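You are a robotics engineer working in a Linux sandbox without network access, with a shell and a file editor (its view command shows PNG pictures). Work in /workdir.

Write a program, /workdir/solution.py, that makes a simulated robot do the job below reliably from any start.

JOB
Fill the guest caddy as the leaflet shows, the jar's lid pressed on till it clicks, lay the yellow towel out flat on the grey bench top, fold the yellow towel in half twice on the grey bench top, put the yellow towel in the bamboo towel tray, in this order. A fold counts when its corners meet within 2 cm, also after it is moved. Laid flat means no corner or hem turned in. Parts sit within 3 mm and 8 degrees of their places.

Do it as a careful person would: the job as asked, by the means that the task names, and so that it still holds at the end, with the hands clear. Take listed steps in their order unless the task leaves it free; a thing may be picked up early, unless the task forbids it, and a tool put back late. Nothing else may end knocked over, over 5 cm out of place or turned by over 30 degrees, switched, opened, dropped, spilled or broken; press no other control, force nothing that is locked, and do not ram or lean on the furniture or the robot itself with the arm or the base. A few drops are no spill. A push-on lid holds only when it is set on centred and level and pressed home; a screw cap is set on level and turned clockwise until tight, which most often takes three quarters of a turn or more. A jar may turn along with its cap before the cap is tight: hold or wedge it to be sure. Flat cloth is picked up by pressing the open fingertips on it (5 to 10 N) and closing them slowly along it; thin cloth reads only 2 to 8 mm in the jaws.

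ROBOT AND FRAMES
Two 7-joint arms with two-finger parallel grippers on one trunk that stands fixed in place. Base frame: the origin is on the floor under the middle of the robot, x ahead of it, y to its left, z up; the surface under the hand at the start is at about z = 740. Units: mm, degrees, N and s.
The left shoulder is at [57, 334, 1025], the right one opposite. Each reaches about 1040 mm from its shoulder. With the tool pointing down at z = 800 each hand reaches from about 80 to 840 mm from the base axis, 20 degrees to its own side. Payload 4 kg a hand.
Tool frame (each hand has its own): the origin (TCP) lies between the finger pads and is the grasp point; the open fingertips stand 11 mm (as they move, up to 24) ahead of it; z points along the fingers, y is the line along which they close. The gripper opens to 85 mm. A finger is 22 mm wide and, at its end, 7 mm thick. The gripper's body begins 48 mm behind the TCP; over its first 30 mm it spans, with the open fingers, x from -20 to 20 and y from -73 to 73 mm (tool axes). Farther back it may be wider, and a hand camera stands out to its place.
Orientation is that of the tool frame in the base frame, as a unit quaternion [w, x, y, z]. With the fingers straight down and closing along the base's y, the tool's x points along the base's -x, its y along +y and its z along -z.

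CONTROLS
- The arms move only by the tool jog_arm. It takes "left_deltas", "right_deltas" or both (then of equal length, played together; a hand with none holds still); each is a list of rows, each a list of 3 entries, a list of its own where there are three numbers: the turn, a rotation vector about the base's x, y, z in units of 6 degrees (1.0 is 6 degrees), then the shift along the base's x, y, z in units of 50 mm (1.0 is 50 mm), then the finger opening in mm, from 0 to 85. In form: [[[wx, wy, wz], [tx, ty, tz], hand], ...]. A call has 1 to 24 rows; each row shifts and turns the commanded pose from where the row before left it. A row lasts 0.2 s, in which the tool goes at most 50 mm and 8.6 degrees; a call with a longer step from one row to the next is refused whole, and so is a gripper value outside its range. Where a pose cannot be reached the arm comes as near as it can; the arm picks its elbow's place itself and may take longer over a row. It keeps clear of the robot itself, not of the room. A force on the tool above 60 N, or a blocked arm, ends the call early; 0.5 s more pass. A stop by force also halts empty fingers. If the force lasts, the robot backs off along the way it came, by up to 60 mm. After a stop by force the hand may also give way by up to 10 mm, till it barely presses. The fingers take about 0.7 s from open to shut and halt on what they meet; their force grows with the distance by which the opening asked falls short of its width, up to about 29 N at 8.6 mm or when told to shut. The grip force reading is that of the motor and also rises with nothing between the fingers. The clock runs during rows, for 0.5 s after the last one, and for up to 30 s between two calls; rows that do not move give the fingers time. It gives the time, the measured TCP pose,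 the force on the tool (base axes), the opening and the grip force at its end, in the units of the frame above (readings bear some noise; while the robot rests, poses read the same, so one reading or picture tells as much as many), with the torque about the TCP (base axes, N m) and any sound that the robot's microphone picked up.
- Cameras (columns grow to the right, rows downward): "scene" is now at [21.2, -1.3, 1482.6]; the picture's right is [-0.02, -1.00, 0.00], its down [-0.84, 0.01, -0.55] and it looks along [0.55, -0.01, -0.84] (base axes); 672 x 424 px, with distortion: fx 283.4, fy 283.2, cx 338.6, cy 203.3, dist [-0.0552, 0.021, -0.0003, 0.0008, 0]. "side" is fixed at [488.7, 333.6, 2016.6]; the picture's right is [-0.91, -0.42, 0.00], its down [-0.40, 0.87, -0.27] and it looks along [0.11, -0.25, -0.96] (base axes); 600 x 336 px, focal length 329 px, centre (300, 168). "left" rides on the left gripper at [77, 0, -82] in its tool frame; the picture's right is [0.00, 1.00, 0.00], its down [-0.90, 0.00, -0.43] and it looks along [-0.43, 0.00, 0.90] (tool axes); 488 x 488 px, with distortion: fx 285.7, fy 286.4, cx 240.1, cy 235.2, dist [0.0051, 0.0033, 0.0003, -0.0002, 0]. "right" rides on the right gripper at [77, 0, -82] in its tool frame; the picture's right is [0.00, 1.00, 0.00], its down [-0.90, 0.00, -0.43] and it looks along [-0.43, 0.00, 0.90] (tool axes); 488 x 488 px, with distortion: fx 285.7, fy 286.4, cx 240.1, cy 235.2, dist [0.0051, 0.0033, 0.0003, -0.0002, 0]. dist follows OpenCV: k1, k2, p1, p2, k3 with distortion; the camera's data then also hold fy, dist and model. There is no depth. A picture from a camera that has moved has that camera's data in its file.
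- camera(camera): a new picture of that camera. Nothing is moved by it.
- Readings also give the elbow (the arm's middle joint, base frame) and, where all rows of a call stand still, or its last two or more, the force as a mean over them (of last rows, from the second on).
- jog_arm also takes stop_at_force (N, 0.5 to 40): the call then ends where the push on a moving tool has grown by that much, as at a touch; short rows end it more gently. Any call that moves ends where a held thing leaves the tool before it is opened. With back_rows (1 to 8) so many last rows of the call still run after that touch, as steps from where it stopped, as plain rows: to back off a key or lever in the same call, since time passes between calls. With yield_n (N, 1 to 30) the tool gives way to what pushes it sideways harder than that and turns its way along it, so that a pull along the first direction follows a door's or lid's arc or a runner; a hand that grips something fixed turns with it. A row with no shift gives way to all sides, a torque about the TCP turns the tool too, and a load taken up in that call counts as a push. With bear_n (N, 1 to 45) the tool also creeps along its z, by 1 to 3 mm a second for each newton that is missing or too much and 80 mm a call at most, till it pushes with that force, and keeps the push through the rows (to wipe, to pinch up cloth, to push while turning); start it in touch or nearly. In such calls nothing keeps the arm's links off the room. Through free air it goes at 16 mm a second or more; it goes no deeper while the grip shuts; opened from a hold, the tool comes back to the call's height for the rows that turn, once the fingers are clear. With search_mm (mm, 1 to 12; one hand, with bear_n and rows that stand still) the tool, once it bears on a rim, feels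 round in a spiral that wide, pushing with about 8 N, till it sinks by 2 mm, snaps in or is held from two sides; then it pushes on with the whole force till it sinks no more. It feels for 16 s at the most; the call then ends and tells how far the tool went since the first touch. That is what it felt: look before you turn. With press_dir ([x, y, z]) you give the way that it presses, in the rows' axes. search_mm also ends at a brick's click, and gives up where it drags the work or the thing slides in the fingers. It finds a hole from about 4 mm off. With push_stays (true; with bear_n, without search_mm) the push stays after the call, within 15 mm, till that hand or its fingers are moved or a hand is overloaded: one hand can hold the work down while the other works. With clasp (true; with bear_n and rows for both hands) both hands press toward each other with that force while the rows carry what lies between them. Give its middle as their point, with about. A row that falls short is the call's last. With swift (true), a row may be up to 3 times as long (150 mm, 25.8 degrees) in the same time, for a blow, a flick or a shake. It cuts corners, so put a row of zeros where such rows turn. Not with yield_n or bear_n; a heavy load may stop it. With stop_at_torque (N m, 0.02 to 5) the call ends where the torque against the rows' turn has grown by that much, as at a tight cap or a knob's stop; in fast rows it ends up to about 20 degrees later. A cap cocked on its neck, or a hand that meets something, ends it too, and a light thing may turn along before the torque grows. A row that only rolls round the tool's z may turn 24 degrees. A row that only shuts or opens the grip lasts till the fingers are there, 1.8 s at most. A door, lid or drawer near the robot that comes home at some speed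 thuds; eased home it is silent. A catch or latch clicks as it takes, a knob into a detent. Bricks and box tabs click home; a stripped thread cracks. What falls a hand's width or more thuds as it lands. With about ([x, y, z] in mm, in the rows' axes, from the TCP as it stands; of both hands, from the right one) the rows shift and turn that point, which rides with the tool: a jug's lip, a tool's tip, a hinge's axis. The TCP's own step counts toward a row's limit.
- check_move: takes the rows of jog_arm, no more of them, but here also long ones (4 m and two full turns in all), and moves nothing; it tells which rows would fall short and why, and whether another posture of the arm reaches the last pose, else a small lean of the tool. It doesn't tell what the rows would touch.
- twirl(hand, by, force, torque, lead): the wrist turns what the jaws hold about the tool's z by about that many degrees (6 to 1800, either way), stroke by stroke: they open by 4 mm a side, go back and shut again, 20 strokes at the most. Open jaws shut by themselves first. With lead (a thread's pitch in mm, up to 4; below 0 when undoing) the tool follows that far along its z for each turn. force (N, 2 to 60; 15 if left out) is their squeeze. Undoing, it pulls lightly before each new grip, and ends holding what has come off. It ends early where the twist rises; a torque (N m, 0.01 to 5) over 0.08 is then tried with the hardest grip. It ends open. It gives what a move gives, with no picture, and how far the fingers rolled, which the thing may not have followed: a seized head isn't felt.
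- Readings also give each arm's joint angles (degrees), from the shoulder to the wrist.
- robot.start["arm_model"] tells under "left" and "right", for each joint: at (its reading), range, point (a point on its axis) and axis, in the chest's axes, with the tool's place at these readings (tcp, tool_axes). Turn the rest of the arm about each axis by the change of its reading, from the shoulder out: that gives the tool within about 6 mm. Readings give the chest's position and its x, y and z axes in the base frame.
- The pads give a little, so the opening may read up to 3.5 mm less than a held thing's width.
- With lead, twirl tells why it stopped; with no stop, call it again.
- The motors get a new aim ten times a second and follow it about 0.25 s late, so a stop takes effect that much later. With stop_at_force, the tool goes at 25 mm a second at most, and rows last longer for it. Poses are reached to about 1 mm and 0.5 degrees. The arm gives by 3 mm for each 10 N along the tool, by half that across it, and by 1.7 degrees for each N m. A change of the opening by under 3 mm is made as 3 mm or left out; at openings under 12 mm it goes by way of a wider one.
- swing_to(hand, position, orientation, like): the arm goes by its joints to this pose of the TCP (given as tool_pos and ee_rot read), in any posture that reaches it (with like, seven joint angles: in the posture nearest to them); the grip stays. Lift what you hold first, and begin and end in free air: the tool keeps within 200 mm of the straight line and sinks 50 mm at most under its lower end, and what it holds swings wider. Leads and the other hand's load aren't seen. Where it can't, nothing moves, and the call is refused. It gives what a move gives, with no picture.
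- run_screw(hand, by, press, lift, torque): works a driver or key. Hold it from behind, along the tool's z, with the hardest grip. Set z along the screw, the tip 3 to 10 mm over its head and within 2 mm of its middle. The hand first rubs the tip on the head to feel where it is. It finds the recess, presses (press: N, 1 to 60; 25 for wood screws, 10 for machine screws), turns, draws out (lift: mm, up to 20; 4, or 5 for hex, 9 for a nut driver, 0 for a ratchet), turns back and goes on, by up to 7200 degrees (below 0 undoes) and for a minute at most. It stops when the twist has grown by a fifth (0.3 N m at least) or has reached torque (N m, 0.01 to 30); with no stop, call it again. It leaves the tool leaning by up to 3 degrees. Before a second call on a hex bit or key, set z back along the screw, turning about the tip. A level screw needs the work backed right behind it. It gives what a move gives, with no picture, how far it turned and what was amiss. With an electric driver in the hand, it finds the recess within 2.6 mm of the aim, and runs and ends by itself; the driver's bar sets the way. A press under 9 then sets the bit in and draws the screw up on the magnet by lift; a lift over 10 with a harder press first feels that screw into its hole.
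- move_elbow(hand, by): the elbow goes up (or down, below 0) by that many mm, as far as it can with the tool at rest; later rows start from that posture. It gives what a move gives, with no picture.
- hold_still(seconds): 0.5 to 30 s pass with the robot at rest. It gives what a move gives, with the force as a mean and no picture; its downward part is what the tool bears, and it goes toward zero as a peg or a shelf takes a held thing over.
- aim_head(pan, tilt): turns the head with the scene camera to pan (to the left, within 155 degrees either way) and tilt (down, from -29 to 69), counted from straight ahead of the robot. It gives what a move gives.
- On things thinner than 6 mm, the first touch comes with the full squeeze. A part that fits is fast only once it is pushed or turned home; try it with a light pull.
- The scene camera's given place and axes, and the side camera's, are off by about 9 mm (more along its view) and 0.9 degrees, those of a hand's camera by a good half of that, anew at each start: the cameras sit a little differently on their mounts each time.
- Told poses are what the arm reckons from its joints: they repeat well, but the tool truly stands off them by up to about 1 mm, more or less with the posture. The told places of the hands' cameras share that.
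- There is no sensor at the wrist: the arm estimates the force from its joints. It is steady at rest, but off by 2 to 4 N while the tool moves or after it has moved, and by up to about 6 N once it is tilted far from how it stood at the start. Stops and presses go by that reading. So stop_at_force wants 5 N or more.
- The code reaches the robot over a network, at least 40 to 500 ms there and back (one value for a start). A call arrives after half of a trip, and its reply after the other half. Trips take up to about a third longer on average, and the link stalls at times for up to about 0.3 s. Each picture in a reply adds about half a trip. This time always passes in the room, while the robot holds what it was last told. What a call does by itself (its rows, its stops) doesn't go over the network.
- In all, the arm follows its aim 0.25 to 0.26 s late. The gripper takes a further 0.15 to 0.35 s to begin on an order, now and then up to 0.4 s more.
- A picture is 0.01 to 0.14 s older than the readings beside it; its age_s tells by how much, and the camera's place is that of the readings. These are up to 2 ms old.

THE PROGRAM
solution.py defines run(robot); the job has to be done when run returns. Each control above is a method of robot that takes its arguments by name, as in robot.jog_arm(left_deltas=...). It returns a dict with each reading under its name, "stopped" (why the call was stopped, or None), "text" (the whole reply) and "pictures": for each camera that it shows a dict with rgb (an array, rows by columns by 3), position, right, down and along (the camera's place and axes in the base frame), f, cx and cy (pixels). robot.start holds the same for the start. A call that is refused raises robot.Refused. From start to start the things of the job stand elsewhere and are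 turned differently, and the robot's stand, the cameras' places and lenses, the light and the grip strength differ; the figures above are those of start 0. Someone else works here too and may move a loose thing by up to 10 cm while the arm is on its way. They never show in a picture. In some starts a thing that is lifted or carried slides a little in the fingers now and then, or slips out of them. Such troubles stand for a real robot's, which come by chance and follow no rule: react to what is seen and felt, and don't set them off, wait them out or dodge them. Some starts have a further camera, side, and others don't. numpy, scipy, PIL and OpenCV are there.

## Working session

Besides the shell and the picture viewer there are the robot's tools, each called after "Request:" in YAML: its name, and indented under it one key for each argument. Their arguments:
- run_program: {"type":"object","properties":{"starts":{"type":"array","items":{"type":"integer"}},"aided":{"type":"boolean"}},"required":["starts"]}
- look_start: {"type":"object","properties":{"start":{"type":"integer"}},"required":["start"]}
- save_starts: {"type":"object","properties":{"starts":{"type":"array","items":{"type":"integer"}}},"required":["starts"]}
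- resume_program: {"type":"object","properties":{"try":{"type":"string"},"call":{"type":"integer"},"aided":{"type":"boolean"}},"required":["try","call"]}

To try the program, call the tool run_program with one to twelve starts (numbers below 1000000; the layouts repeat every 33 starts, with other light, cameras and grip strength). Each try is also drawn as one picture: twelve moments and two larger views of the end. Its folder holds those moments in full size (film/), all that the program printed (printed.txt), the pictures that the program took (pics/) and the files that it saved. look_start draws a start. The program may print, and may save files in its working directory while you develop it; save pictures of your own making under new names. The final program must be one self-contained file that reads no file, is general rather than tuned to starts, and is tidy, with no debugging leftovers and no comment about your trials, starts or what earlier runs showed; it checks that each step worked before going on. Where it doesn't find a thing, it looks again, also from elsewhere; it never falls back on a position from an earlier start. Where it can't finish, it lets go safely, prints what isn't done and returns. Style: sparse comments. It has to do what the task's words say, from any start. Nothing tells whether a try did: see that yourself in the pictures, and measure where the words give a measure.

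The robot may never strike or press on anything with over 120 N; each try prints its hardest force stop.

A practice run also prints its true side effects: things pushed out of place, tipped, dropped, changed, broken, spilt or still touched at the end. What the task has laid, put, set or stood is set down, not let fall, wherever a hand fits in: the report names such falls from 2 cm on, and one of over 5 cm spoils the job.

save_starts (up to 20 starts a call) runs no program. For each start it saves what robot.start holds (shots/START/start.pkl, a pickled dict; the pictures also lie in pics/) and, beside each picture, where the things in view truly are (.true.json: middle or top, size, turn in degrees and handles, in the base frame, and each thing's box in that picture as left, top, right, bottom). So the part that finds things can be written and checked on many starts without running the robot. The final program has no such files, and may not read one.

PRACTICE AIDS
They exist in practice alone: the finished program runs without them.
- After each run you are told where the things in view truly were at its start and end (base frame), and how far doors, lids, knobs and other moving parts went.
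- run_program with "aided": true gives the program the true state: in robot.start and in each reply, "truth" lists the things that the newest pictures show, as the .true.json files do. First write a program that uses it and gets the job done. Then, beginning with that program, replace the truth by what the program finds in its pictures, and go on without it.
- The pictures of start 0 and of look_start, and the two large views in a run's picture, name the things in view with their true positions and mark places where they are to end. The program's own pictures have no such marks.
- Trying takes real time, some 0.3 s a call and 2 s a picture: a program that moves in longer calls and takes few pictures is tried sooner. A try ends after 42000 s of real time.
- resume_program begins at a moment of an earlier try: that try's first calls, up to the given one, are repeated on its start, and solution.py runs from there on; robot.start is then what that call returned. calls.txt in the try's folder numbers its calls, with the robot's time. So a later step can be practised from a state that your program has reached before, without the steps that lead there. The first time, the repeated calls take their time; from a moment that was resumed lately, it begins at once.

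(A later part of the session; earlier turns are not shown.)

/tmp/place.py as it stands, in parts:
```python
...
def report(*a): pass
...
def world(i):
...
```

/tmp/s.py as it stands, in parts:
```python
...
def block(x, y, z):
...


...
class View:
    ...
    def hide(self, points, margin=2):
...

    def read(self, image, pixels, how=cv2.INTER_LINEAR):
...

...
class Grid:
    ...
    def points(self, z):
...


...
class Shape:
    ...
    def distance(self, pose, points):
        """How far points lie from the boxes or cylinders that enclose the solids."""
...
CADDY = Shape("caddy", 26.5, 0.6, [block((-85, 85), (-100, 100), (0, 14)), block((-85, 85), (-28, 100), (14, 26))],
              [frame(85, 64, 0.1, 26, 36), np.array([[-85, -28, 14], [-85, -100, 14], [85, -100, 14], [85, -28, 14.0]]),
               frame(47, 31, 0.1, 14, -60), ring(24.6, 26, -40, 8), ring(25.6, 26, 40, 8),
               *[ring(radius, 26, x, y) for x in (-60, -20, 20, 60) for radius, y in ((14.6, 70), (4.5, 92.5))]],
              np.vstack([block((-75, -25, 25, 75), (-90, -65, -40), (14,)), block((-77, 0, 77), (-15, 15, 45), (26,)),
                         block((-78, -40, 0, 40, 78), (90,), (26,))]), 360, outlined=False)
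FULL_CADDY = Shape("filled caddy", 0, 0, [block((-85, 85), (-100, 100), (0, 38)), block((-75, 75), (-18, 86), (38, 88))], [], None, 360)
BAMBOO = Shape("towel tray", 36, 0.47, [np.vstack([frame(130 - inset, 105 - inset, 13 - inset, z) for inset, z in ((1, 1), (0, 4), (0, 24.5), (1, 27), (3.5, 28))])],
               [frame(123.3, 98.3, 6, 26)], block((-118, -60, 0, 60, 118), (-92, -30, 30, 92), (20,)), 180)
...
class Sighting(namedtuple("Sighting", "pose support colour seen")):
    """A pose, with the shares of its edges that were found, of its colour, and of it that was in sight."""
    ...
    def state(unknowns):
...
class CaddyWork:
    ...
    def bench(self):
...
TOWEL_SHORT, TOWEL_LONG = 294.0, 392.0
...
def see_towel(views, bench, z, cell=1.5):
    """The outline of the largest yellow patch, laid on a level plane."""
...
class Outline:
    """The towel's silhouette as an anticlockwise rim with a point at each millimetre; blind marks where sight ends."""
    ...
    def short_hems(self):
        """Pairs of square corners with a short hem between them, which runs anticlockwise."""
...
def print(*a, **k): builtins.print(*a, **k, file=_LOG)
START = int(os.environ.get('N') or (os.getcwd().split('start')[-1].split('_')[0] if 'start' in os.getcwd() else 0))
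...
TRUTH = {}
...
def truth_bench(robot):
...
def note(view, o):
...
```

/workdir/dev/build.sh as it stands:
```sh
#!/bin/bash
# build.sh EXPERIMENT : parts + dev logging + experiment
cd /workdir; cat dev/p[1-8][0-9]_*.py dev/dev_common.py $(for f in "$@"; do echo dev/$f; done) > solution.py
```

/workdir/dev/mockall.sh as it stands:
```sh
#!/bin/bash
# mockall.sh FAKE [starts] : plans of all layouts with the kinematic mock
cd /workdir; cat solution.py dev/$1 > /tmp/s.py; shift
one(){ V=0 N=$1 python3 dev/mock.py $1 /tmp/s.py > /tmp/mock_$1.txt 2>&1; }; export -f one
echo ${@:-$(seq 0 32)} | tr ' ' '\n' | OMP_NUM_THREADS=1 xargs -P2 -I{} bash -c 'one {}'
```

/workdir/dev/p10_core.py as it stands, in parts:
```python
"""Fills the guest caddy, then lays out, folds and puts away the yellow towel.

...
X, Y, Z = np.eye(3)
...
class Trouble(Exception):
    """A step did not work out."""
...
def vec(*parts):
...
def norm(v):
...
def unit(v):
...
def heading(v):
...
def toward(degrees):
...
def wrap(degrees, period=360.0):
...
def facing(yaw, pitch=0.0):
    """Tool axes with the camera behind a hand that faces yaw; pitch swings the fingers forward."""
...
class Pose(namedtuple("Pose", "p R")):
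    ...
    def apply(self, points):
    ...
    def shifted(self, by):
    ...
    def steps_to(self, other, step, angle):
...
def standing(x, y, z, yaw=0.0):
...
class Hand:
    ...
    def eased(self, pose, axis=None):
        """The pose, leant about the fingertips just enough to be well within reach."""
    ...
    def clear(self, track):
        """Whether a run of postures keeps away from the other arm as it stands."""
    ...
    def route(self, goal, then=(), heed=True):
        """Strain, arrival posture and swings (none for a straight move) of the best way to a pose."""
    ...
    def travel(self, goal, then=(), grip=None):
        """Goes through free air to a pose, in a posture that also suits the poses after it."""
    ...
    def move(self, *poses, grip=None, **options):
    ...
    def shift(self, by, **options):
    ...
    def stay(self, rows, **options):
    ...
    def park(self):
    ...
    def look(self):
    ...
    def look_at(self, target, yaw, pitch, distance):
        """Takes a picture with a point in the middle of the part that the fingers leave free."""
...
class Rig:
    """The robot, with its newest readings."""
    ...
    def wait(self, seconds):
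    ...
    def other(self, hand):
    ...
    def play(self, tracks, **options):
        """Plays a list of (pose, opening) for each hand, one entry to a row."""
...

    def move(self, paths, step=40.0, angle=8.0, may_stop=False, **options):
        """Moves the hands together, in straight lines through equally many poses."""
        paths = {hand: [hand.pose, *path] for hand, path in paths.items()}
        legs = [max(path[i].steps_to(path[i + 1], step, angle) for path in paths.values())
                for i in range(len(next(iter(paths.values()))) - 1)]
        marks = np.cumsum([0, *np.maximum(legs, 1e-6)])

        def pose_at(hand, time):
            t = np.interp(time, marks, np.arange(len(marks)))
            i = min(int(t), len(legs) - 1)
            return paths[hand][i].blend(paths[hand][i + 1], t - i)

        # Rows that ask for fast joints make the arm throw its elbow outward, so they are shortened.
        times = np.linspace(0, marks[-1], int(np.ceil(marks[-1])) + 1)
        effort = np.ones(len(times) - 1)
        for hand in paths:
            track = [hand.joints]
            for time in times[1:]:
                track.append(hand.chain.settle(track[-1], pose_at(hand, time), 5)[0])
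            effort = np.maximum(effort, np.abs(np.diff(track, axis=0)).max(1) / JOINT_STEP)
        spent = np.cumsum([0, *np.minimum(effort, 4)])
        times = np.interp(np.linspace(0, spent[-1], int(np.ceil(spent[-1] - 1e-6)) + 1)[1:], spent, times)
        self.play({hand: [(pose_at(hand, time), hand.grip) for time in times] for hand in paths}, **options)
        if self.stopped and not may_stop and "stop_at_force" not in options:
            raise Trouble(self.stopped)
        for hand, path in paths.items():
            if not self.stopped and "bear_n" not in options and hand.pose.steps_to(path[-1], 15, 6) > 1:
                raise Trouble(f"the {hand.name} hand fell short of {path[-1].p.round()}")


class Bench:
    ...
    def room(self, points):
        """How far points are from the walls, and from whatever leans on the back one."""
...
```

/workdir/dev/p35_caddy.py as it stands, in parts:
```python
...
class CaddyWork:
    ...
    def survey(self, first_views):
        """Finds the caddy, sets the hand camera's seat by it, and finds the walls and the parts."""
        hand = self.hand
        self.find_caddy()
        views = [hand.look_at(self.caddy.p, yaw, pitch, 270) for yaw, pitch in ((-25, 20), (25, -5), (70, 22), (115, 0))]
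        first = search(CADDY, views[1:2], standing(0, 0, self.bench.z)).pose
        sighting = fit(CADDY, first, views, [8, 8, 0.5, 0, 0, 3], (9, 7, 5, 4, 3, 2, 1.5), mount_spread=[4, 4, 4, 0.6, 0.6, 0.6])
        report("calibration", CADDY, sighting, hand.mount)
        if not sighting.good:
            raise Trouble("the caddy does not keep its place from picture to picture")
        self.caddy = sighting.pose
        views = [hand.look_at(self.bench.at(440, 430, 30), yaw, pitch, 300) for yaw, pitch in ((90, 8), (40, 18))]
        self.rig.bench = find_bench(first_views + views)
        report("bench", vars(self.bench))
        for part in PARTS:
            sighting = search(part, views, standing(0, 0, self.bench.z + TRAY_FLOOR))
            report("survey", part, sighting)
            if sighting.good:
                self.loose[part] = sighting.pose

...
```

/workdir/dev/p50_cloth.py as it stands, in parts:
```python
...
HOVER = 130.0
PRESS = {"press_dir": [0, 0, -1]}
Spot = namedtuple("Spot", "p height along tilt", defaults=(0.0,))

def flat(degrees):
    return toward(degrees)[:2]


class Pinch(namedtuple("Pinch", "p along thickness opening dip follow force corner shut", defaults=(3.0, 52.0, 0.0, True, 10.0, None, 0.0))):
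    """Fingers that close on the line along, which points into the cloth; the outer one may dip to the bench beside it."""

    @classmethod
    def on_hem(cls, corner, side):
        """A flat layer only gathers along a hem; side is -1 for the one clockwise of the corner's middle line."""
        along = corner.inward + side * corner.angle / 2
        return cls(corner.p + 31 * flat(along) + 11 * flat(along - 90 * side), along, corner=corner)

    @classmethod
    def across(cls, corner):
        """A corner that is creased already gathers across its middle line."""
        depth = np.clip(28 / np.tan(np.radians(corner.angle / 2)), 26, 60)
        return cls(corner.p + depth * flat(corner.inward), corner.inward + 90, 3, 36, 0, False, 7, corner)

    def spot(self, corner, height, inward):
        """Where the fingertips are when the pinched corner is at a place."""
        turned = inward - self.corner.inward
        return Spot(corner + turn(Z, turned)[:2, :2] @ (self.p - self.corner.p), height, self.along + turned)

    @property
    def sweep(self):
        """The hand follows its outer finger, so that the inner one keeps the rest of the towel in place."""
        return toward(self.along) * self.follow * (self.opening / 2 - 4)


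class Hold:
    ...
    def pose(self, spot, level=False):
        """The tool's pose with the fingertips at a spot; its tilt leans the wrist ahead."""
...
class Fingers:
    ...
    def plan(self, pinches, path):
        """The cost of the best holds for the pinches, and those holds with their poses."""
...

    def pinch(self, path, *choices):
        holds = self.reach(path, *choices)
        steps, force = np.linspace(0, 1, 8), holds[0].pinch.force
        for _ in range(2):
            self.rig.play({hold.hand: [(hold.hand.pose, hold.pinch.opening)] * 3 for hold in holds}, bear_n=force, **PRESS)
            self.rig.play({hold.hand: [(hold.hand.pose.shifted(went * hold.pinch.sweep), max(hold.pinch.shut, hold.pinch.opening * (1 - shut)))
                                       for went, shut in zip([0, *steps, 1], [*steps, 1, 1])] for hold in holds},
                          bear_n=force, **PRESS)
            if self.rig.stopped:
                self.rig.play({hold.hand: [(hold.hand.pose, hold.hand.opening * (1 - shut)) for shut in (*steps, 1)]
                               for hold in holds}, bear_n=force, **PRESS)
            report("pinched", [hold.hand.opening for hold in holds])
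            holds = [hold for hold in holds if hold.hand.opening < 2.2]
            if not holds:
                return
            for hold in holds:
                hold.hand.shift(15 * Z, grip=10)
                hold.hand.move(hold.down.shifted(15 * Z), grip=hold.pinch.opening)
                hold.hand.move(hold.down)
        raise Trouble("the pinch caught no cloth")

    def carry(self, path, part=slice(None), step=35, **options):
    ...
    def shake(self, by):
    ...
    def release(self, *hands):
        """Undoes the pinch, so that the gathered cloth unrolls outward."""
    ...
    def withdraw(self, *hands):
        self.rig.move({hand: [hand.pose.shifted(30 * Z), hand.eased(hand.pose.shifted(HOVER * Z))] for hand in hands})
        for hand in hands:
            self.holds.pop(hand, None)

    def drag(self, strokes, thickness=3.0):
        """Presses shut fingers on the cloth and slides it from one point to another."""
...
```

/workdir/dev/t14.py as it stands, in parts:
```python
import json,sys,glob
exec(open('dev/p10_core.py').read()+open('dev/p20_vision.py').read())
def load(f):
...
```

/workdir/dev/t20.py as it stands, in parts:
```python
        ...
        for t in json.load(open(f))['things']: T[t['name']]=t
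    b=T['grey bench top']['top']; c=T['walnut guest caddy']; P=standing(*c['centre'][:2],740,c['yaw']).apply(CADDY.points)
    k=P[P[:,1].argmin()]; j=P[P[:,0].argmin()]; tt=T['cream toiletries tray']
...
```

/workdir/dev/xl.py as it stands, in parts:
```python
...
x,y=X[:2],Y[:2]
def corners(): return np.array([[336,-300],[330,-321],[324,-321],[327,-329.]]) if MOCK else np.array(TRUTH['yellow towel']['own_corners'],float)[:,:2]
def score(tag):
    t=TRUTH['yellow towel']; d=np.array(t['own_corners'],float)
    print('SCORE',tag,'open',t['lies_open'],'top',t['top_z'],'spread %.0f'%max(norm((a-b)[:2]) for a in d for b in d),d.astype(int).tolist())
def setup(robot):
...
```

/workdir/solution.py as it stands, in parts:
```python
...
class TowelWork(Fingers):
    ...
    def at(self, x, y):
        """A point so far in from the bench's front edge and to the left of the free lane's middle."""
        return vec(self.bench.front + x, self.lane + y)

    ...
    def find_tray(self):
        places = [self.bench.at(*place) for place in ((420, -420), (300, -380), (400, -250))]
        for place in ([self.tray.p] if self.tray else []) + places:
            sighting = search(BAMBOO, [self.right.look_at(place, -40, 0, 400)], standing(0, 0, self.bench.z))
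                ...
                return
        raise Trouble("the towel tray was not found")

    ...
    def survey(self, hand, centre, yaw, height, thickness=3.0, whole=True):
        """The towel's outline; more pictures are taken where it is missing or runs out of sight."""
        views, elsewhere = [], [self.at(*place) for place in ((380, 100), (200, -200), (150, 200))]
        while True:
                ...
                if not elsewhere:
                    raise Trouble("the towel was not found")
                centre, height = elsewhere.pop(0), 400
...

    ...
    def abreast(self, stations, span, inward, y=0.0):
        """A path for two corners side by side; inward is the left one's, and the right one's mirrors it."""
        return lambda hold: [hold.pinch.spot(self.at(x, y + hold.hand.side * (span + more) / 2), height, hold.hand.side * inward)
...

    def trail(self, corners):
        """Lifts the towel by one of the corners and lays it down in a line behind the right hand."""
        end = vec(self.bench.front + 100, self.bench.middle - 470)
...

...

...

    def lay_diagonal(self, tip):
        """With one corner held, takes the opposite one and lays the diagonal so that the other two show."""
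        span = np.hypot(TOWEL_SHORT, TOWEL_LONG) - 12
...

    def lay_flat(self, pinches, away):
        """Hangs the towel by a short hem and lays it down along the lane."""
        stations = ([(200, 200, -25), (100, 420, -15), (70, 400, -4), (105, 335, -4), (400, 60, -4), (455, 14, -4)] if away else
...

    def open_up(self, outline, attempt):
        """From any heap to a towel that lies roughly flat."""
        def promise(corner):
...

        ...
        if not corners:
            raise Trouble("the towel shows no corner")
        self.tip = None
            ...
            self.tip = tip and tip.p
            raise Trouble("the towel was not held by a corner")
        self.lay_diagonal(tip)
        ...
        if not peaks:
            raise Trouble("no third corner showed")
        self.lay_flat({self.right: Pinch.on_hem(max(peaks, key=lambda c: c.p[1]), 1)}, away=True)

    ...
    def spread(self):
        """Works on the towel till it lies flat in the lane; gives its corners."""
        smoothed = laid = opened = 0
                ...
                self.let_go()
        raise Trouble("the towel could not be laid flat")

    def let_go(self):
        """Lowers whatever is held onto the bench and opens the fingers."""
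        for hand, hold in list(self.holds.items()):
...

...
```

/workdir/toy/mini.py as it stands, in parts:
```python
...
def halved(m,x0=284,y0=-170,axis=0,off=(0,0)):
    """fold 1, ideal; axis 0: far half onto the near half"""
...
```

```bash
cd /workdir/dev; cp p55_towel.py old5_p55.py; cp p50_cloth.py old5_p50.py; cp p10_core.py old5_p10.py
python3 - <<'E'
s=open('p50_cloth.py').read()
s=s.replace('force corner shut", defaults=(3.0, 52.0, 0.0, True, 10.0, None, 0.0))','force corner", defaults=(3.0, 52.0, 0.0, True, 10.0, None))')
s=s.replace('max(hold.pinch.shut, hold.pinch.opening * (1 - shut))','hold.pinch.opening * (1 - shut)')
s=s.replace('''        self.rig.move({hand: [hand.pose.shifted(30 * Z), hand.eased(hand.pose.shifted(HOVER * Z))] for hand in hands})
        for hand in hands:
            self.holds.pop(hand, None)
''','''        for hand in hands:
            self.holds.pop(hand, None)
        self.rig.move({hand: [hand.pose.shifted(30 * Z), hand.eased(hand.pose.shifted(HOVER * Z))] for hand in hands}, roughly=True)
''')
s+='''
    def slide(self, hand, start, along, stations, thickness):
        """Presses open fingers on a folded cloth and slides it through stations of place and heading."""
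        height = thickness - 8

        def path(_):
            return [Spot(place, height, turned) for place, turned in stations]

        hold, = self.reach(path, {hand: Pinch(start, along, thickness, 60, follow=False)})
        hand.stay(6, bear_n=7, **PRESS)
        height = hand.pose.p[2] - hold.down.p[2] + thickness + 2
        self.carry(path, step=12, bear_n=5, **PRESS)
        self.withdraw(hand)
'''
open('p50_cloth.py','w').write(s)
s=open('p10_core.py').read()
s=s.replace('def move(self, paths, step=40.0, angle=8.0, may_stop=False, **options):','def move(self, paths, step=40.0, angle=8.0, may_stop=False, roughly=False, **options):')
s=s.replace('''        for hand, path in paths.items():
            if not self.stopped and "bear_n" not in options and hand.pose.steps_to(path[-1], 15, 6) > 1:
                raise Trouble(f"the {hand.name} hand fell short of {path[-1].p.round()}")
''','''        short = {hand: path[-1:] for hand, path in paths.items() if hand.pose.steps_to(path[-1], 15, 6) > 1}
        if short and not (self.stopped or roughly or "bear_n" in options):
            self.move(short, step, angle, may_stop, True, **options)
            for hand, (goal,) in short.items():
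                if not self.stopped and hand.pose.steps_to(goal, 15, 6) > 1:
                    raise Trouble(f"the {hand.name} hand fell short of {goal.p.round()}")
''')
open('p10_core.py','w').write(s)
E
cat > p55_towel.py <<'E'


# ---------------------------------------------------------------- the towel

HEM_RANGE = 35.0, 140.0
SKEW, FOLD_TILT = 18.0, 48.0
HALVED_DEPTH = 198.0

# Where the halved towel's hems are laid, and the side (1 is left) toward which it is folded then.
Berth = namedtuple("Berth", "p side")


class TowelWork(Fingers):
    def __init__(self, rig, caddy):
        super().__init__(rig)
        self.bench, self.caddy = rig.bench, caddy
        self.left, self.right = rig.hands
        self.tray = self.lane = self.tip = None
        rig.obstacles = [(FULL_CADDY, caddy)]

    def at(self, x, y):
        """A point so far in from the bench's front edge and to the left of the free lane's middle."""
        return vec(self.bench.front + x, self.lane + y)

    # ---- looking

    def find_tray(self):
        places = [self.bench.at(*place) for place in ((420, -420), (300, -380), (400, -250))]
        for place in ([self.tray.p] if self.tray else []) + places:
            sighting = search(BAMBOO, [self.right.look_at(place, -40, 0, 400)], standing(0, 0, self.bench.z))
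            report("tray", BAMBOO, sighting)
            if sighting.good and sighting.seen > 0.8:
                self.tray = standing(*sighting.pose.p, wrap(sighting.pose.yaw, 180))
                return
        raise Trouble("the towel tray was not found")

    def prepare(self):
        """Finds the tray and picks the lane between it and the caddy."""
        self.left.park()
        self.find_tray()
        low, high = self.tray.apply(BAMBOO.points)[:, 1].max(), self.caddy.apply(CADDY.points)[:, 1].min()
        self.lane = min((low + high) / 2, low + TOWEL_SHORT / 2 + 60)

    def glance(self, hand, centre, yaw, height):
        eye = vec(centre, self.bench.z + height)
        poses = [hand.eased(Pose(eye + back * unit(self.at(250, 0) - centre) @ np.eye(2, 3) - 15 * toward(yaw), facing(yaw + aside, -8)))
                 for back in (0, 70, 140) for aside in (0, 25, -25, 50, -50)]
        hand.travel(next((pose for pose in poses if hand.route(pose)[0] < 6), poses[0]), grip=85)
        view = hand.look()
        view.hide(self.caddy.apply(FULL_CADDY.solids[1]))
        return view

    def survey(self, hand, centre, yaw, height, thickness=3.0, whole=True):
        """The towel's outline; more pictures are taken where it is missing or runs out of sight."""
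        views, elsewhere = [], [self.at(*place) for place in ((380, 100), (200, -200), (150, 200))]
        while True:
            views.append(self.glance(hand, centre, yaw, height))
            outline = see_towel(views, self.bench, self.bench.z + thickness)
            note(views[-1], outline)
            if outline is None:
                if not elsewhere:
                    raise Trouble("the towel was not found")
                centre, height = elsewhere.pop(0), 400
            elif whole and outline.blind.any() and len(views) < 3:
                centre = (outline.rim[outline.blind].mean(0) * 2 + outline.middle) / 3
            else:
                return outline

    # ---- laying it flat

    def abreast(self, stations, span, inward, y=0.0):
        """A path for two corners side by side; inward is the left one's, and the right one's mirrors it."""
        return lambda hold: [hold.pinch.spot(self.at(x, y + hold.hand.side * (span + more) / 2), height, hold.hand.side * inward)
                             for x, height, more in stations]

    @staticmethod
    def on_corner(corner, creased):
        """The pinches that may take a corner, best first."""
        sides = (-1, 1) if norm(corner.sides[0]) > min(60, norm(corner.sides[1])) else (1, -1)
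        return [Pinch.across(corner)] * creased + [Pinch.on_hem(corner, side) for side in sides]

    def take_corner(self, hand, path, corners):
        try:
            self.pinch(path, *[{hand: pinch} for corner in corners for pinch in self.on_corner(corner, True)], tries=1)
        except Missed:
            self.release(hand)
            self.pinch(path, *[{hand: pinch} for corner in corners for pinch in self.on_corner(corner, False)])

    def trail(self, corners):
        """Lifts the towel by one of the corners and lays it down in a line behind the right hand."""
        end = vec(self.bench.front + 100, self.bench.middle - 470)
        lines = [heading(self.bench.at(x, 0)[:2] - end) for x in range(150, 400, 20)]
        line = max(lines, key=lambda line: min(norm(end + 540 * flat(line) - self.caddy.p[:2]), 190) + line / 90)

        def path(hold):
            return [Spot(hold.pinch.p, 150, hold.pinch.along),
                    *[hold.pinch.spot(end + run * flat(line), height, line) for run, height in ((490, 500), (255, 255), (30, 30), (0, 14))]]

        self.take_corner(self.right, path, corners)
        self.carry(path, slice(2), step=40)
        self.rig.wait(1)
        self.carry(path, slice(2, None))
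        return end + 390 * flat(line)

    def lay_diagonal(self, tip):
        """With one corner held, takes the opposite one and lays the diagonal so that the other two show."""
        span = np.hypot(TOWEL_SHORT, TOWEL_LONG) - 12
        path = self.abreast([(220, 200, -20), (280, 310, -15), (280, 310, 0), (350, 270, 0), (230, 150, 0), (100, 35, 0), (70, 14, 0)],
                            span, -90, -10)
        self.take_corner(self.left, path, [tip])
        self.carry(path, slice(2))
        self.carry(self.abreast([(280, 310, 45)], span, -90, -10), step=3, stop_at_force=5)
        report("span", norm(self.holds[self.left].place - self.holds[self.right].place))
        self.carry(path, slice(2, 3))
        self.shake(45 * Z)
        self.carry(path, slice(3, 4))
        self.rig.wait(1)
        self.carry(path, slice(4, None), step=25)

    def lay_flat(self, pinches, away):
        """Hangs the towel by a short hem and lays it down along the lane."""
        stations = ([(200, 200, -25), (80, 420, -15), (30, 400, -4), (65, 335, -4), (420, 60, -4), (495, 14, -4)] if away else
                    [(250, 220, -25), (470, 410, -15), (505, 395, -4), (475, 335, -4), (125, 60, -4), (55, 14, -4)])
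        path = self.abreast(stations, TOWEL_SHORT, -135 if away else -45)
        self.pinch(path, pinches)
        self.carry(path, slice(3))
        self.rig.wait(1)
        self.carry(path, slice(3, None), step=25)
        self.release(*self.rig.hands)

    def open_up(self, outline, attempt):
        """From any heap to a towel that lies roughly flat."""
        def promise(corner):
            return norm(corner.p - outline.middle) - 2 * abs(corner.angle - 90) if self.tip is None else -norm(corner.p - self.tip)

        corners = sorted(outline.corners, key=promise, reverse=True)
        if not corners:
            raise Trouble("the towel shows no corner")
        self.tip = None
        tail = self.trail((corners[attempt % min(2, len(corners)):] + corners)[:3])
        held = self.holds[self.right].place
        tip = max(self.survey(self.left, tail, 70, 330, whole=False).corners, key=lambda c: norm(c.p - held), default=None)
        report("tip", tip and (tip.p, round(tip.angle), round(norm(tip.p - held))))
        if tip is None or norm(tip.p - held) < 400:
            self.tip = tip and tip.p
            raise Trouble("the towel was not held by a corner")
        self.lay_diagonal(tip)
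        self.release(self.right)
        held = self.holds[self.left].place
        peaks = [c for c in self.survey(self.right, self.at(220, -20), -60, 400, whole=False).corners
                 if 215 < norm(c.p - held) < 310 and abs(c.angle - 90) < 25 and c.p[0] > held[0] + 100]
        report("peaks", [c.p - held for c in peaks])
        if not peaks:
            raise Trouble("no third corner showed")
        self.lay_flat({self.right: Pinch.on_hem(max(peaks, key=lambda c: c.p[1]), 1)}, away=True)

    def lay_again(self, hems):
        a, b = max(hems, key=lambda hem: min(norm(hem[0].sides[1]), norm(hem[1].sides[0])))
        away = a.p[1] < b.p[1]
        first, second = (self.right, self.left) if away else (self.left, self.right)
        self.lay_flat({first: Pinch.on_hem(a, 1), second: Pinch.on_hem(b, -1)}, away)

    def smooth(self, quad):
        """Drags the towel by its near or its far corners, whichever have more room; that pulls it straight."""
        near = quad.points[:, 0].mean() > self.bench.front + np.mean(HEM_RANGE) + TOWEL_LONG / 2 - 10
        x = HEM_RANGE[0] + 24 if near else HEM_RANGE[1] + TOWEL_LONG - 24
        strokes = {}
        for hand, i in zip(self.rig.hands, (1, 2) if near else (0, 3)):
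            inward = quad.corners[i].inward if quad.corners[i] else quad.yaw + 225 + 90 * i
            strokes[hand] = quad.points[i] + 34 * flat(inward), self.at(x, hand.side * (TOWEL_SHORT / 2 - 21))
        self.drag(strokes)

    def spread(self):
        """Works on the towel till it lies flat in the lane; gives its corners."""
        smoothed = laid = opened = 0
        for _ in range(14):
            self.left.park()
            outline = self.survey(self.right, self.at(280, 15), -90, 470)
            quad = outline.quad()
            slack = np.array([TOWEL_LONG, TOWEL_SHORT] * 2) - quad.sides
            astray = quad.points.mean(0) - self.at(np.mean(HEM_RANGE) + TOWEL_LONG / 2, 0)
            report("quad", quad.points.round().astype(int).tolist(), [int(bool(c)) for c in quad.corners], round(quad.gap), slack.round(), astray.round(), round(quad.yaw), round(outline.area / TOWEL_LONG / TOWEL_SHORT, 2))
            if (all(quad.corners) and quad.gap < 7 + smoothed and slack.max() < 4 + 1.5 * smoothed and slack.min() > -15
                    and (np.abs(astray) < [75, 30]).all() and abs(quad.yaw) < 8):
                return quad
            try:
                if outline.area > 0.84 * TOWEL_LONG * TOWEL_SHORT and quad.sides[::2].mean() > 330 and smoothed < 2 + all(quad.corners):
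                    smoothed += 1
                    self.smooth(quad)
                elif outline.short_hems() and laid < 2:
                    smoothed, laid = 0, laid + 1
                    self.lay_again(outline.short_hems())
                else:
                    smoothed, laid, opened = 0, 0, opened + 1
                    self.open_up(outline, (opened - 1) // 2)
            except Trouble as trouble:
                report("Trouble", trouble)
                self.let_go()
        raise Trouble("the towel could not be laid flat")

    def let_go(self):
        """Lowers whatever is held onto the bench and opens the fingers."""
        full = [hold for hand, hold in self.holds.items() if hand.grip == 0 and hand.opening > 2.2]
        if full:
            middle = np.mean([hold.place for hold in full], axis=0)
            aloft = max(hold.hand.pose.p[2] for hold in full) > self.bench.z + 80
            aside = (np.clip(middle, self.at(150, -50), self.at(250, 50)) - middle) * aloft
            self.rig.move({hold.hand: [hold.pose(Spot(hold.place + aside, 25, heading(hold.along)))] for hold in full},
                          may_stop=True, roughly=True)
        if self.holds:
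            self.release(*self.holds)

    # ---- folding

    def first_fold(self, quad, berth):
        """Pinches and path that lift the towel by its middle and lay it down halved.

        The skew of the pinches sets the upper leaf a little aside, which the second fold takes back."""
        left, right = quad.points[:2].mean(0), quad.points[2:].mean(0)
        across = unit(left - right)
        yaw, half = heading(across) - 90, norm(left - right) / 2 - 13
        pinches = {hand: Pinch(middle - 15 * hand.side * across, yaw + berth.side * SKEW, 3, 56, follow=False)
                   for hand, middle in zip(self.rig.hands, (left, right))}
        stations = ((-25, 205, 65), (-25, 175, 65), (35, 160, 65), (75, 140, 65), (115, 85, 50), (177, 14, 35), (197, 22, 35), (217, 60, 35))

        def path(hold):
            return [Spot(hold.pinch.p, 70, yaw), Spot(hold.pinch.p, 205, yaw),
                    *[Spot(berth.p + (ahead, hold.hand.side * half), height, 0, tilt) for ahead, height, tilt in stations]]

        return pinches, path

    def second_fold(self, start, goal, side):
        """Pinches and path that carry the near corner at start, and the edge behind it, over onto the goal."""
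        near = self.left if side > 0 else self.right
        along = heading(goal - start)
        insets = {near: 15 * flat(along - 90 * side), self.rig.other(near): (HALVED_DEPTH - 30) * flat(along - 90 * side)}
        pinches = {hand: Pinch(start + 32 * flat(along) + inset, along, 6, 78, 5) for hand, inset in insets.items()}
        stations = ((212, 35, 0, 0), (150, 100, 0, 0), (120, 92, 0.8, 0), (74, 45, 1, 3), (62, 20, 1, 3),
                    (36, 74, 1, 3), (11, 87, 1, 3), (30, 170, 0.4, 3))

        def path(hold, pulled=-8 * flat(along)):
            return [Spot(goal + pulled + insets[hold.hand] - short * flat(along) + aside * flat(along - 90 * side),
                         height + 8 * (hold.hand is not near), along, tilt * FOLD_TILT * (hold.hand is near))
                    for short, height, tilt, aside in stations]

        return pinches, path

    def choose_berth(self):
        """The place for the halved towel that is clear of the caddy and from which the arms fold it most easily."""
        costs = {}
        for side in (1, -1):
            for y in range(-130, -200, -10):
                p = self.bench.at(95, y)[:2]
                patch = block(p[0] + np.linspace(-30, 230, 14), p[1] + np.linspace(-1, 1, 15) * (TOWEL_SHORT / 2 + 10), (self.bench.z,))
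                if CADDY.distance(self.caddy, patch).min() > 22:
                    break
            reach = side * TOWEL_SHORT / 2 * Y[:2]
            costs[side] = self.plan(*self.second_fold(p - reach, p + reach, side))[0], Berth(p, side)
        report("berth", costs)
        return min(costs.values(), key=lambda entry: entry[0])[1]

    def halve(self, quad, berth):
        pinches, path = self.first_fold(quad, berth)
        self.pinch(path, pinches)
        self.carry(path, slice(3), step=30)
        self.rig.wait(1)
        self.carry(path, slice(3, 8), step=16)
        self.rig.play({hand: [(hand.pose, 24)] for hand in pinches})
        self.carry(path, slice(8, None), step=15)
        self.withdraw(*pinches)
        self.left.park()
        return self.survey(self.right, berth.p + (95, 0), -90, 330, 7).quad()

    def quarter(self, quad, width, side):
        """Folds the halved towel, whose leaves are that wide, toward a side."""
        start, end = quad.points[2:0:-1] if side > 0 else quad.points[1:3]
        goal = start + unit(end - start) * (norm(end - start) + width) / 2
        pinches, path = self.second_fold(start, goal, side)
        self.pinch(path, pinches)
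        self.carry(path, slice(2), step=20)
        for hand in pinches:
            hand.look()
        self.carry(path, slice(2, 3), step=20)
        self.carry(path, slice(3, 5), step=15)
        # The leading finger stays while the other one draws back, then sweeps the turned-up edge over.
        self.rig.play({hand: [(hand.pose.shifted(-hold.along * (opening / 2 - 6) + Z * max(0, hold.along[2] * (opening - 12))), opening)
                              for opening in (24, 36, 48, 60, 70, 70, 70, 70)] for hand, hold in self.holds.items()})
        ahead = vec(unit(end - start), 0)
        self.rig.move({hand: [hand.eased(hand.pose.shifted(run * ahead + rise * Z)) for run, rise in ((45, 32), (70, 45))]
                       for hand in pinches}, step=8)
        self.carry(path, slice(7, None))
        self.holds.clear()
        self.left.park()
        return self.survey(self.right, (goal * 3 + start) / 4 + (90, 0), -90 if side > 0 else -50, 230, 12).quad()

    # ---- putting it away

    def bring_to_tray(self, quad):
        """Slides the folded towel in front of the tray."""
        start, goal = quad.points.mean(0) - 10 * flat(quad.yaw), self.tray.apply([-280, 0, 0])[:2]
        goal[0] = max(goal[0], self.bench.front + 115)
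        corner = vec(goal[0], start[1] - 50)
        self.slide(self.right, start, quad.yaw, [(corner, 0), *[(corner + t * (goal - corner), t * self.tray.yaw) for t in (0.33, 0.67, 1)]], 16)
        return self.survey(self.right, goal + (20, 0), -30, 230, 12).quad()

    def put_away(self, quad):
        """Takes the folded towel by its far edge and draws it over the rim into the tray."""
        edge, back = quad.points[::3].mean(0), quad.yaw + 180

        def path(_):
            return [Spot(edge + 50 * flat(back), 48, back),
                    *[Spot(self.tray.apply([x, 0, 0])[:2], height, self.tray.yaw + 180)
                      for x, height in ((-170, 100), (-97, 115), (-42, 112), (3, 78), (42, 48), (60, 30))]]

        self.pinch(path, {self.right: Pinch(edge + 25 * flat(back), back, 12, 66, 11)})
        self.carry(path, slice(3), step=15)
        self.carry(path, slice(3, None), step=12)
        self.release(self.right)
E
python3 - <<'E'
s=open('/workdir/dev/p50_cloth.py').read()
s=s.replace('''def flat(degrees):''','''class Missed(Trouble):
    """The fingers shut on nothing."""


def flat(degrees):''')
s=s.replace('def pinch(self, path, *choices):','def pinch(self, path, *choices, tries=2):')
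s=s.replace('''        for _ in range(2):
            self.rig.play({hold.hand: [(hold.hand.pose, hold.pinch.opening)] * 3''','''        for attempt in range(tries):
            for hold in holds if attempt else ():
                hold.hand.shift(15 * Z, grip=10)
                hold.hand.move(hold.down.shifted(15 * Z), grip=hold.pinch.opening)
                hold.hand.move(hold.down)
            self.rig.play({hold.hand: [(hold.hand.pose, hold.pinch.opening)] * 3''')
s=s.replace('''            for hold in holds:
                hold.hand.shift(15 * Z, grip=10)
                hold.hand.move(hold.down.shifted(15 * Z), grip=hold.pinch.opening)
                hold.hand.move(hold.down)
        raise Trouble("the pinch caught no cloth")''','''        raise Missed("the pinch caught no cloth")''')
open('/workdir/dev/p50_cloth.py','w').write(s)
E
cat > x30.py <<'E'
SHOW_TOWEL=True
def score(tag):
    t=TRUTH['yellow towel']; d=np.array(t['own_corners'],float)[:,:2]
    print('SCORE',tag,'t',RIG[0].state['time_s'],'open',t['lies_open'],'top',t['top_z'],'spread %.0f'%max(norm(a-b) for a in d for b in d),'pairs',sorted(round(norm(a-b)) for a,b in itertools.combinations(d,2))[:2],np.array(t['own_corners']).astype(int).tolist())
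RIG=[]
def calibrate(rig,hand,caddy):
    manners=((-25,20),(25,-5),(70,22),(115,0)) if hand is rig.left else ((20,20),(65,32),(100,12))
    views=[hand.look_at(caddy.p,yaw,pitch,280) for yaw,pitch in manners]
    s=fit(CADDY,caddy,views,[.5,.5,0.3,0,0,.3],(9,7,5,4,3,2,1.5),mount_spread=[4,4,4,0.6,0.6,0.6]); report('calibration',CADDY,s,hand.mount)
def begin(robot):
    rig=Rig(robot); RIG.append(rig); b=rig.bench=truth_bench(robot); L,R=rig.hands
    if b.room(L.pose.p)<120: L.shift(Y*(b.room(L.pose.p)-120))
    c=TRUTH['walnut guest caddy']; caddy=standing(*c['centre'][:2],740,c['yaw'])
    R.park(); calibrate(rig,L,caddy); L.park(); calibrate(rig,R,caddy)
    w=TowelWork(rig,caddy); w.prepare()
    return rig,w,L,R
def show(tag,q): report(tag,q.points.round().astype(int).tolist(),q.sides.round(),round(min(q.gap,999))); score(tag)
@guarded
def run(robot):
    rig,w,L,R=begin(robot)
    q=w.spread(); score('flat'); width=q.sides[1::2].mean()
    berth=w.choose_berth()
    q=w.halve(q,berth); show('fold1',q)
    q=w.quarter(q,width,berth.side); show('fold2',q)
    q=w.bring_to_tray(q); show('slid',q)
    w.put_away(q)
    w.glance(R,w.tray.p[:2],-40,250); score('tray')
CAP=520
E
cat > fake30.py <<'E'
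SHOW_TOWEL=False
_n=[0]; B=[]
def _poly(pts):
    pts=np.array(pts,float); rim=np.vstack([np.linspace(a,b,200)[:-1] for a,b in zip(pts,np.roll(pts,-1,0))]); return Outline(rim,np.zeros(len(rim)))
def search(shape,views,*a): return Sighting(standing(*views[0].hand.rig.bench.at(420,-440)),1,1,1)
def fit(shape,pose,*a,**k): return Sighting(pose,1,1,1)
_cb=TowelWork.choose_berth
def _c(w): B.append(_cb(w)); return B[0]
TowelWork.choose_berth=_c
def _survey(w,hand,centre,yaw,height,thickness=3,whole=True):
    w.glance(hand,centre,yaw,height); i=_n[0]; _n[0]+=1; at=w.at
    rect=lambda x0,x1,y0,y1:_poly([at(x1,y1),at(x0,y1),at(x0,y0),at(x1,y0)])
    if i==0:
        c=vec(TRUTH['yellow towel']['own_corners'][2][:2]); return _poly([c,c+100*flat(15),c+[220,120],c+[150,200],c+[60,190],c+100*flat(105)])
    if i==1:
        A=w.holds[w.right].place; h=heading(centre-A); t=A+455*flat(h); return _poly([A,t+110*flat(h-135),t,t+110*flat(h+135)])
    if i==2: return _poly([at(70,235),at(70,-255),at(305,235-176)])
    if i==3: return rect(110,490,-147,147)
    if i==4: return rect(35,415,-147,147) 
    if i==5: return _poly([at(532,110),at(495,147),at(140,147),at(140,-147),at(532,-147)])
    if i==6: return rect(35,427,-147,147) if START%2 else rect(140,532,-147,147)
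    x,y=B[0].p-at(0,0); s=B[0].side
    if i==7: return rect(x,x+200,y-153,y+153)
    if i==8: return rect(x,x+205,*sorted((y-s*10,y+s*150)))
    x,y=w.tray.apply([-270,0,0])[:2]-at(0,0)
    return rect(x-102,x+102,y-80,y+80)
TowelWork.survey=_survey
E
cd ..; dev/build.sh x30.py; time dev/mockall.sh fake30.py 11 16 17 32; for i in 11 16 17 32; do echo == $i; grep -E "LIMIT|ARMS|plan|Error|Trouble|berth" /tmp/mock_$i.txt | cut -c1-220; tail -1 /tmp/mock_$i.txt; done
```

```text
== 11
  > plan 1.8 [('right', 90, 0, 36, array([ 503. , -167.8]))]
  > plan 1.4 [('left', 90, 0, 36, array([358.1, -27.5]))]
  > plan 0.9 [('right', -90, 0, 52.0, array([487.6, -97.3]))]
  > plan 2.9 [('right', 90, 0, 0, array([ 344. , -261.1])), ('left', 90, 0, 0, array([344. , -15.2]))]
  > plan 1.5 [('right', 90, 0, 0, array([ 601. , -261.1])), ('left', 90, 0, 0, array([601. , -15.2]))]
  > plan 2.3 [('right', 90, 0, 52.0, array([ 381. , -274.1])), ('left', 90, 0, 52.0, array([381. ,  -2.1]))]
  > berth {1: (4.706187838470262, Berth(p=array([ 305., -140.]), side=1)), -1: (10.291909992857448, Berth(p=array([ 305., -140.]), side=-1))}
  > plan 0.0 [('right', 90, 0, 56, array([ 441. , -270.1])), ('left', 90, 0, 56, array([441. ,  -6.1]))]
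  > plan 4.8 [('right', 90, 16, 78, array([ 473., -261.])), ('left', 90, 0, 78, array([ 320., -261.]))]
  > plan 1.2 [('right', 90, 0, 60, array([397.5, -70. ]))]
  > plan 1.2 [('right', -90, 0, 66, array([ 437., -450.]))]
33.604442834854126
== 16
  > plan 0.5 [('right', 90, 0, 36, array([ 585. , -299.8]))]
  > plan 0.2 [('left', 90, 0, 36, array([ 408.1, -127.5]))]
  > plan 1.9 [('right', -90, 0, 52.0, array([ 537.6, -218.6]))]
  > plan 3.7 [('right', -90, 0, 0, array([ 394. , -382.3])), ('left', 90, -16, 0, array([ 394. , -136.4]))]
  > plan 1.1 [('right', -90, 0, 0, array([ 651. , -382.3])), ('left', 90, 0, 0, array([ 651. , -136.4]))]
  > plan 2.6 [('right', -90, 0, 52.0, array([ 431. , -395.4])), ('left', 90, -16, 52.0, array([ 431. , -123.4]))]
  > berth {1: (inf, Berth(p=array([ 355., -240.]), side=1)), -1: (12.149081325404342, Berth(p=array([ 355., -240.]), side=-1))}
  > plan 2.7 [('right', -90, 0, 56, array([ 596. , -391.4])), ('left', 90, 0, 56, array([ 596. , -127.4]))]
  > plan 12.0 [('right', -90, 0, 78, array([ 370., -119.])), ('left', -90, 30, 78, array([ 523., -119.]))]
   !!!!! ARMS 22
  > plan 0.0 [('right', -90, 0, 60, array([ 447.5, -310. ]))]
  > plan 0.0 [('right', 90, 0, 66, array([ 487., -550.]))]
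   !!!!! LIMIT right 2.488189607319887
   !!!!! LIMIT right 0.20877163426506318
36.86086678504944
== 17
  > plan 1.0 [('right', 90, 0, 36, array([ 539. , -327.8]))]
  > plan 1.9 [('left', 90, 0, 36, array([ 358.1, -127.5]))]
  > plan 1.4 [('right', -90, 0, 52.0, array([ 487.6, -222.5]))]
  > plan 3.4 [('right', -90, 0, 0, array([ 344. , -386.2])), ('left', 90, -16, 0, array([ 344. , -140.3]))]
  > plan 1.5 [('right', -90, 0, 0, array([ 601. , -386.2])), ('left', -90, 0, 0, array([ 601. , -140.3]))]
  > plan 3.6 [('right', 90, 0, 52.0, array([ 381. , -399.2])), ('left', 90, 0, 52.0, array([ 381. , -127.2]))]
  > berth {1: (12.44771907906452, Berth(p=array([ 305., -240.]), side=1)), -1: (11.431216201761455, Berth(p=array([ 305., -240.]), side=-1))}
  > plan 3.1 [('right', 90, 0, 56, array([ 441. , -395.2])), ('left', 90, 0, 56, array([ 441. , -131.2]))]
  > plan 11.4 [('right', -90, 0, 78, array([ 320., -119.])), ('left', -90, 30, 78, array([ 473., -119.]))]
  > plan 1.6 [('right', -90, 0, 60, array([ 397.5, -310. ]))]
  > plan 0.0 [('right', 90, 0, 66, array([ 437., -550.]))]
50.74208188056946
== 32
  > plan 2.4 [('right', 90, 0, 36, array([527. , -76.8]))]
  > plan 1.8 [('left', 90, 0, 36, array([358.1,  72.4]))]
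  > plan 1.7 [('right', 90, 0, 52.0, array([487.6, -31.1]))]
  > plan 2.5 [('right', 90, -16, 0, array([ 344. , -194.8])), ('left', 90, 0, 0, array([344. ,  51.1]))]
  > plan 1.5 [('right', 90, 0, 0, array([ 601. , -194.8])), ('left', 90, 0, 0, array([601. ,  51.1]))]
  > plan 2.0 [('right', 90, -16, 52.0, array([ 381. , -207.9])), ('left', 90, 0, 52.0, array([381. ,  64.1]))]
  > berth {1: (4.774836091188879, Berth(p=array([305., -80.]), side=1)), -1: (inf, Berth(p=array([305., -80.]), side=-1))}
  > plan 1.1 [('right', -90, 0, 56, array([ 546. , -203.9])), ('left', 90, 0, 56, array([546. ,  60.1]))]
  > plan 4.8 [('right', -90, -16, 78, array([ 473., -201.])), ('left', -90, 0, 78, array([ 320., -201.]))]
  > plan 1.5 [('right', -90, 0, 60, array([397.5, -10. ]))]
  > plan 0.0 [('right', 90, 0, 66, array([ 437., -350.]))]
34.863588094711304
real	1m25.735s
user	2m36.150s
sys	0m0.384s
```

```bash
cd /workdir; cat > /tmp/place2.py <<'E'
__name__='x'
exec(open('/tmp/place.py').read().split("def fold2")[0])
for i in map(int,sys.argv[1:]):
    rig,w=world(i); b=rig.bench
    print('start',i,'mid',b.middle,'front',b.front)
    for side,yaw,hem,dy in [(1,-15,95,-150),(1,-25,105,-150),(1,-35,115,-160),(1,15,95,-130),(-1,15,95,-120),(-1,25,105,-120),(-1,-15,95,-150),(-1,0,65,-120)]:
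        p=b.at(hem,dy)[:2]; P=standing(*p,740,yaw)
        pts=P.apply(block(np.linspace(-30,230,14),np.linspace(-157,157,15),(0,)))
        gap=CADDY.distance(w.caddy,pts).min(); reach=side*147*flat(yaw+90)
        c,ch=w.plan(*w.second_fold(p-reach,p+reach,side))
        print('  ',side,yaw,hem,dy,'%5.1f g%3d'%(c,gap),ch and [(h.hand.name,h.twist,h.lean) for h,_ in ch],flush=True)
E
export OMP_NUM_THREADS=1; time (python3 /tmp/place2.py 16 3 > /tmp/o1 & python3 /tmp/place2.py 17 11 > /tmp/o2; wait); cat /tmp/o1 /tmp/o2; grep -B3 LIMIT /tmp/mock_16.txt | cut -c1-200
```

```text
start 16 mid -110.0 front 260.0
   1 -15 95 -150  12.7 g 97 [('right', -90, 0), ('left', -90, 16)]
   1 -25 105 -150   6.0 g115 [('right', -90, -16), ('left', -90, 0)]
   1 -35 115 -160   4.4 g129 [('right', 90, 0), ('left', -90, 0)]
   1 15 95 -130   inf g 22 None
   -1 15 95 -120   5.7 g 18 [('right', -90, 0), ('left', -90, 16)]
   -1 25 105 -120  10.5 g 27 [('right', -90, -16), ('left', -90, 0)]
   -1 -15 95 -150  13.6 g 97 [('right', -90, -30), ('left', -90, 30)]
   -1 0 65 -120   8.1 g 22 [('right', -90, 0), ('left', -90, 30)]
start 3 mid -60.0 front 210.0
   1 -15 95 -150   4.2 g 85 [('right', 90, 0), ('left', -90, 0)]
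   1 -25 105 -150   4.0 g 91 [('right', 90, 0), ('left', -90, 0)]
   1 -35 115 -160   4.0 g 94 [('right', 90, 0), ('left', -90, 0)]
   1 15 95 -130   6.4 g  0 [('right', 90, 16), ('left', 90, 0)]
   -1 15 95 -120   inf g  0 None
   -1 25 105 -120  17.7 g  0 [('right', -90, -30), ('left', -90, 0)]
   -1 -15 95 -150  13.5 g 85 [('right', -90, -16), ('left', -90, 30)]
   -1 0 65 -120  12.1 g 25 [('right', -90, 0), ('left', -90, 30)]
start 17 mid -110.0 front 210.0
   1 -15 95 -150   inf g 83 None
   1 -25 105 -150   inf g111 None
   1 -35 115 -160   8.7 g135 [('right', -90, -16), ('left', -90, 0)]
   1 15 95 -130   inf g 15 None
   -1 15 95 -120  10.0 g  8 [('right', -90, 0), ('left', -90, 16)]
   -1 25 105 -120   inf g  7 None
   -1 -15 95 -150  12.9 g 83 [('right', -90, -16), ('left', -90, 30)]
   -1 0 65 -120  11.5 g 35 [('right', -90, -16), ('left', -90, 16)]
start 11 mid -10.0 front 210.0
   1 -15 95 -150   4.8 g171 [('right', -90, -16), ('left', -90, 0)]
   1 -25 105 -150   4.6 g196 [('right', 90, 0), ('left', -90, 0)]
   1 -35 115 -160   3.8 g199 [('right', 90, 0), ('left', -90, 0)]
   1 15 95 -130   6.6 g 72 [('right', -90, -16), ('left', -90, 0)]
   -1 15 95 -120  10.3 g 63 [('right', -90, 16), ('left', -90, 30)]
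   -1 25 105 -120   4.8 g 50 [('right', -90, 0), ('left', -90, 16)]
   -1 -15 95 -150  13.8 g171 [('right', -90, -16), ('left', -90, 30)]
   -1 0 65 -120  13.1 g106 [('right', -90, -16), ('left', -90, 30)]
  > pinched [3.5]
#134 jog_a t=0.0 w=37  r [ 582.7 -549.8  879. ] j[-39  47 -32  73  25  66  95] F[0. 0. 0.] o3.5  
#135 jog_a t=0.0 w=37  r [ 739.1 -549.7  794.5] j[-24  72 -29  31  28  78 100] F[0. 0. 0.] o3.5  
   !!!!! LIMIT right 2.488189607319887
#136 jog_a t=0.0 w=37  r [ 767.7 -549.5  794.4] j[-18  83 -28   4  28  91 106] F[0. 0. 0.] o66.0  
   !!!!! LIMIT right 0.20877163426506318
real	1m7.699s
user	2m12.461s
sys	0m0.140s
```

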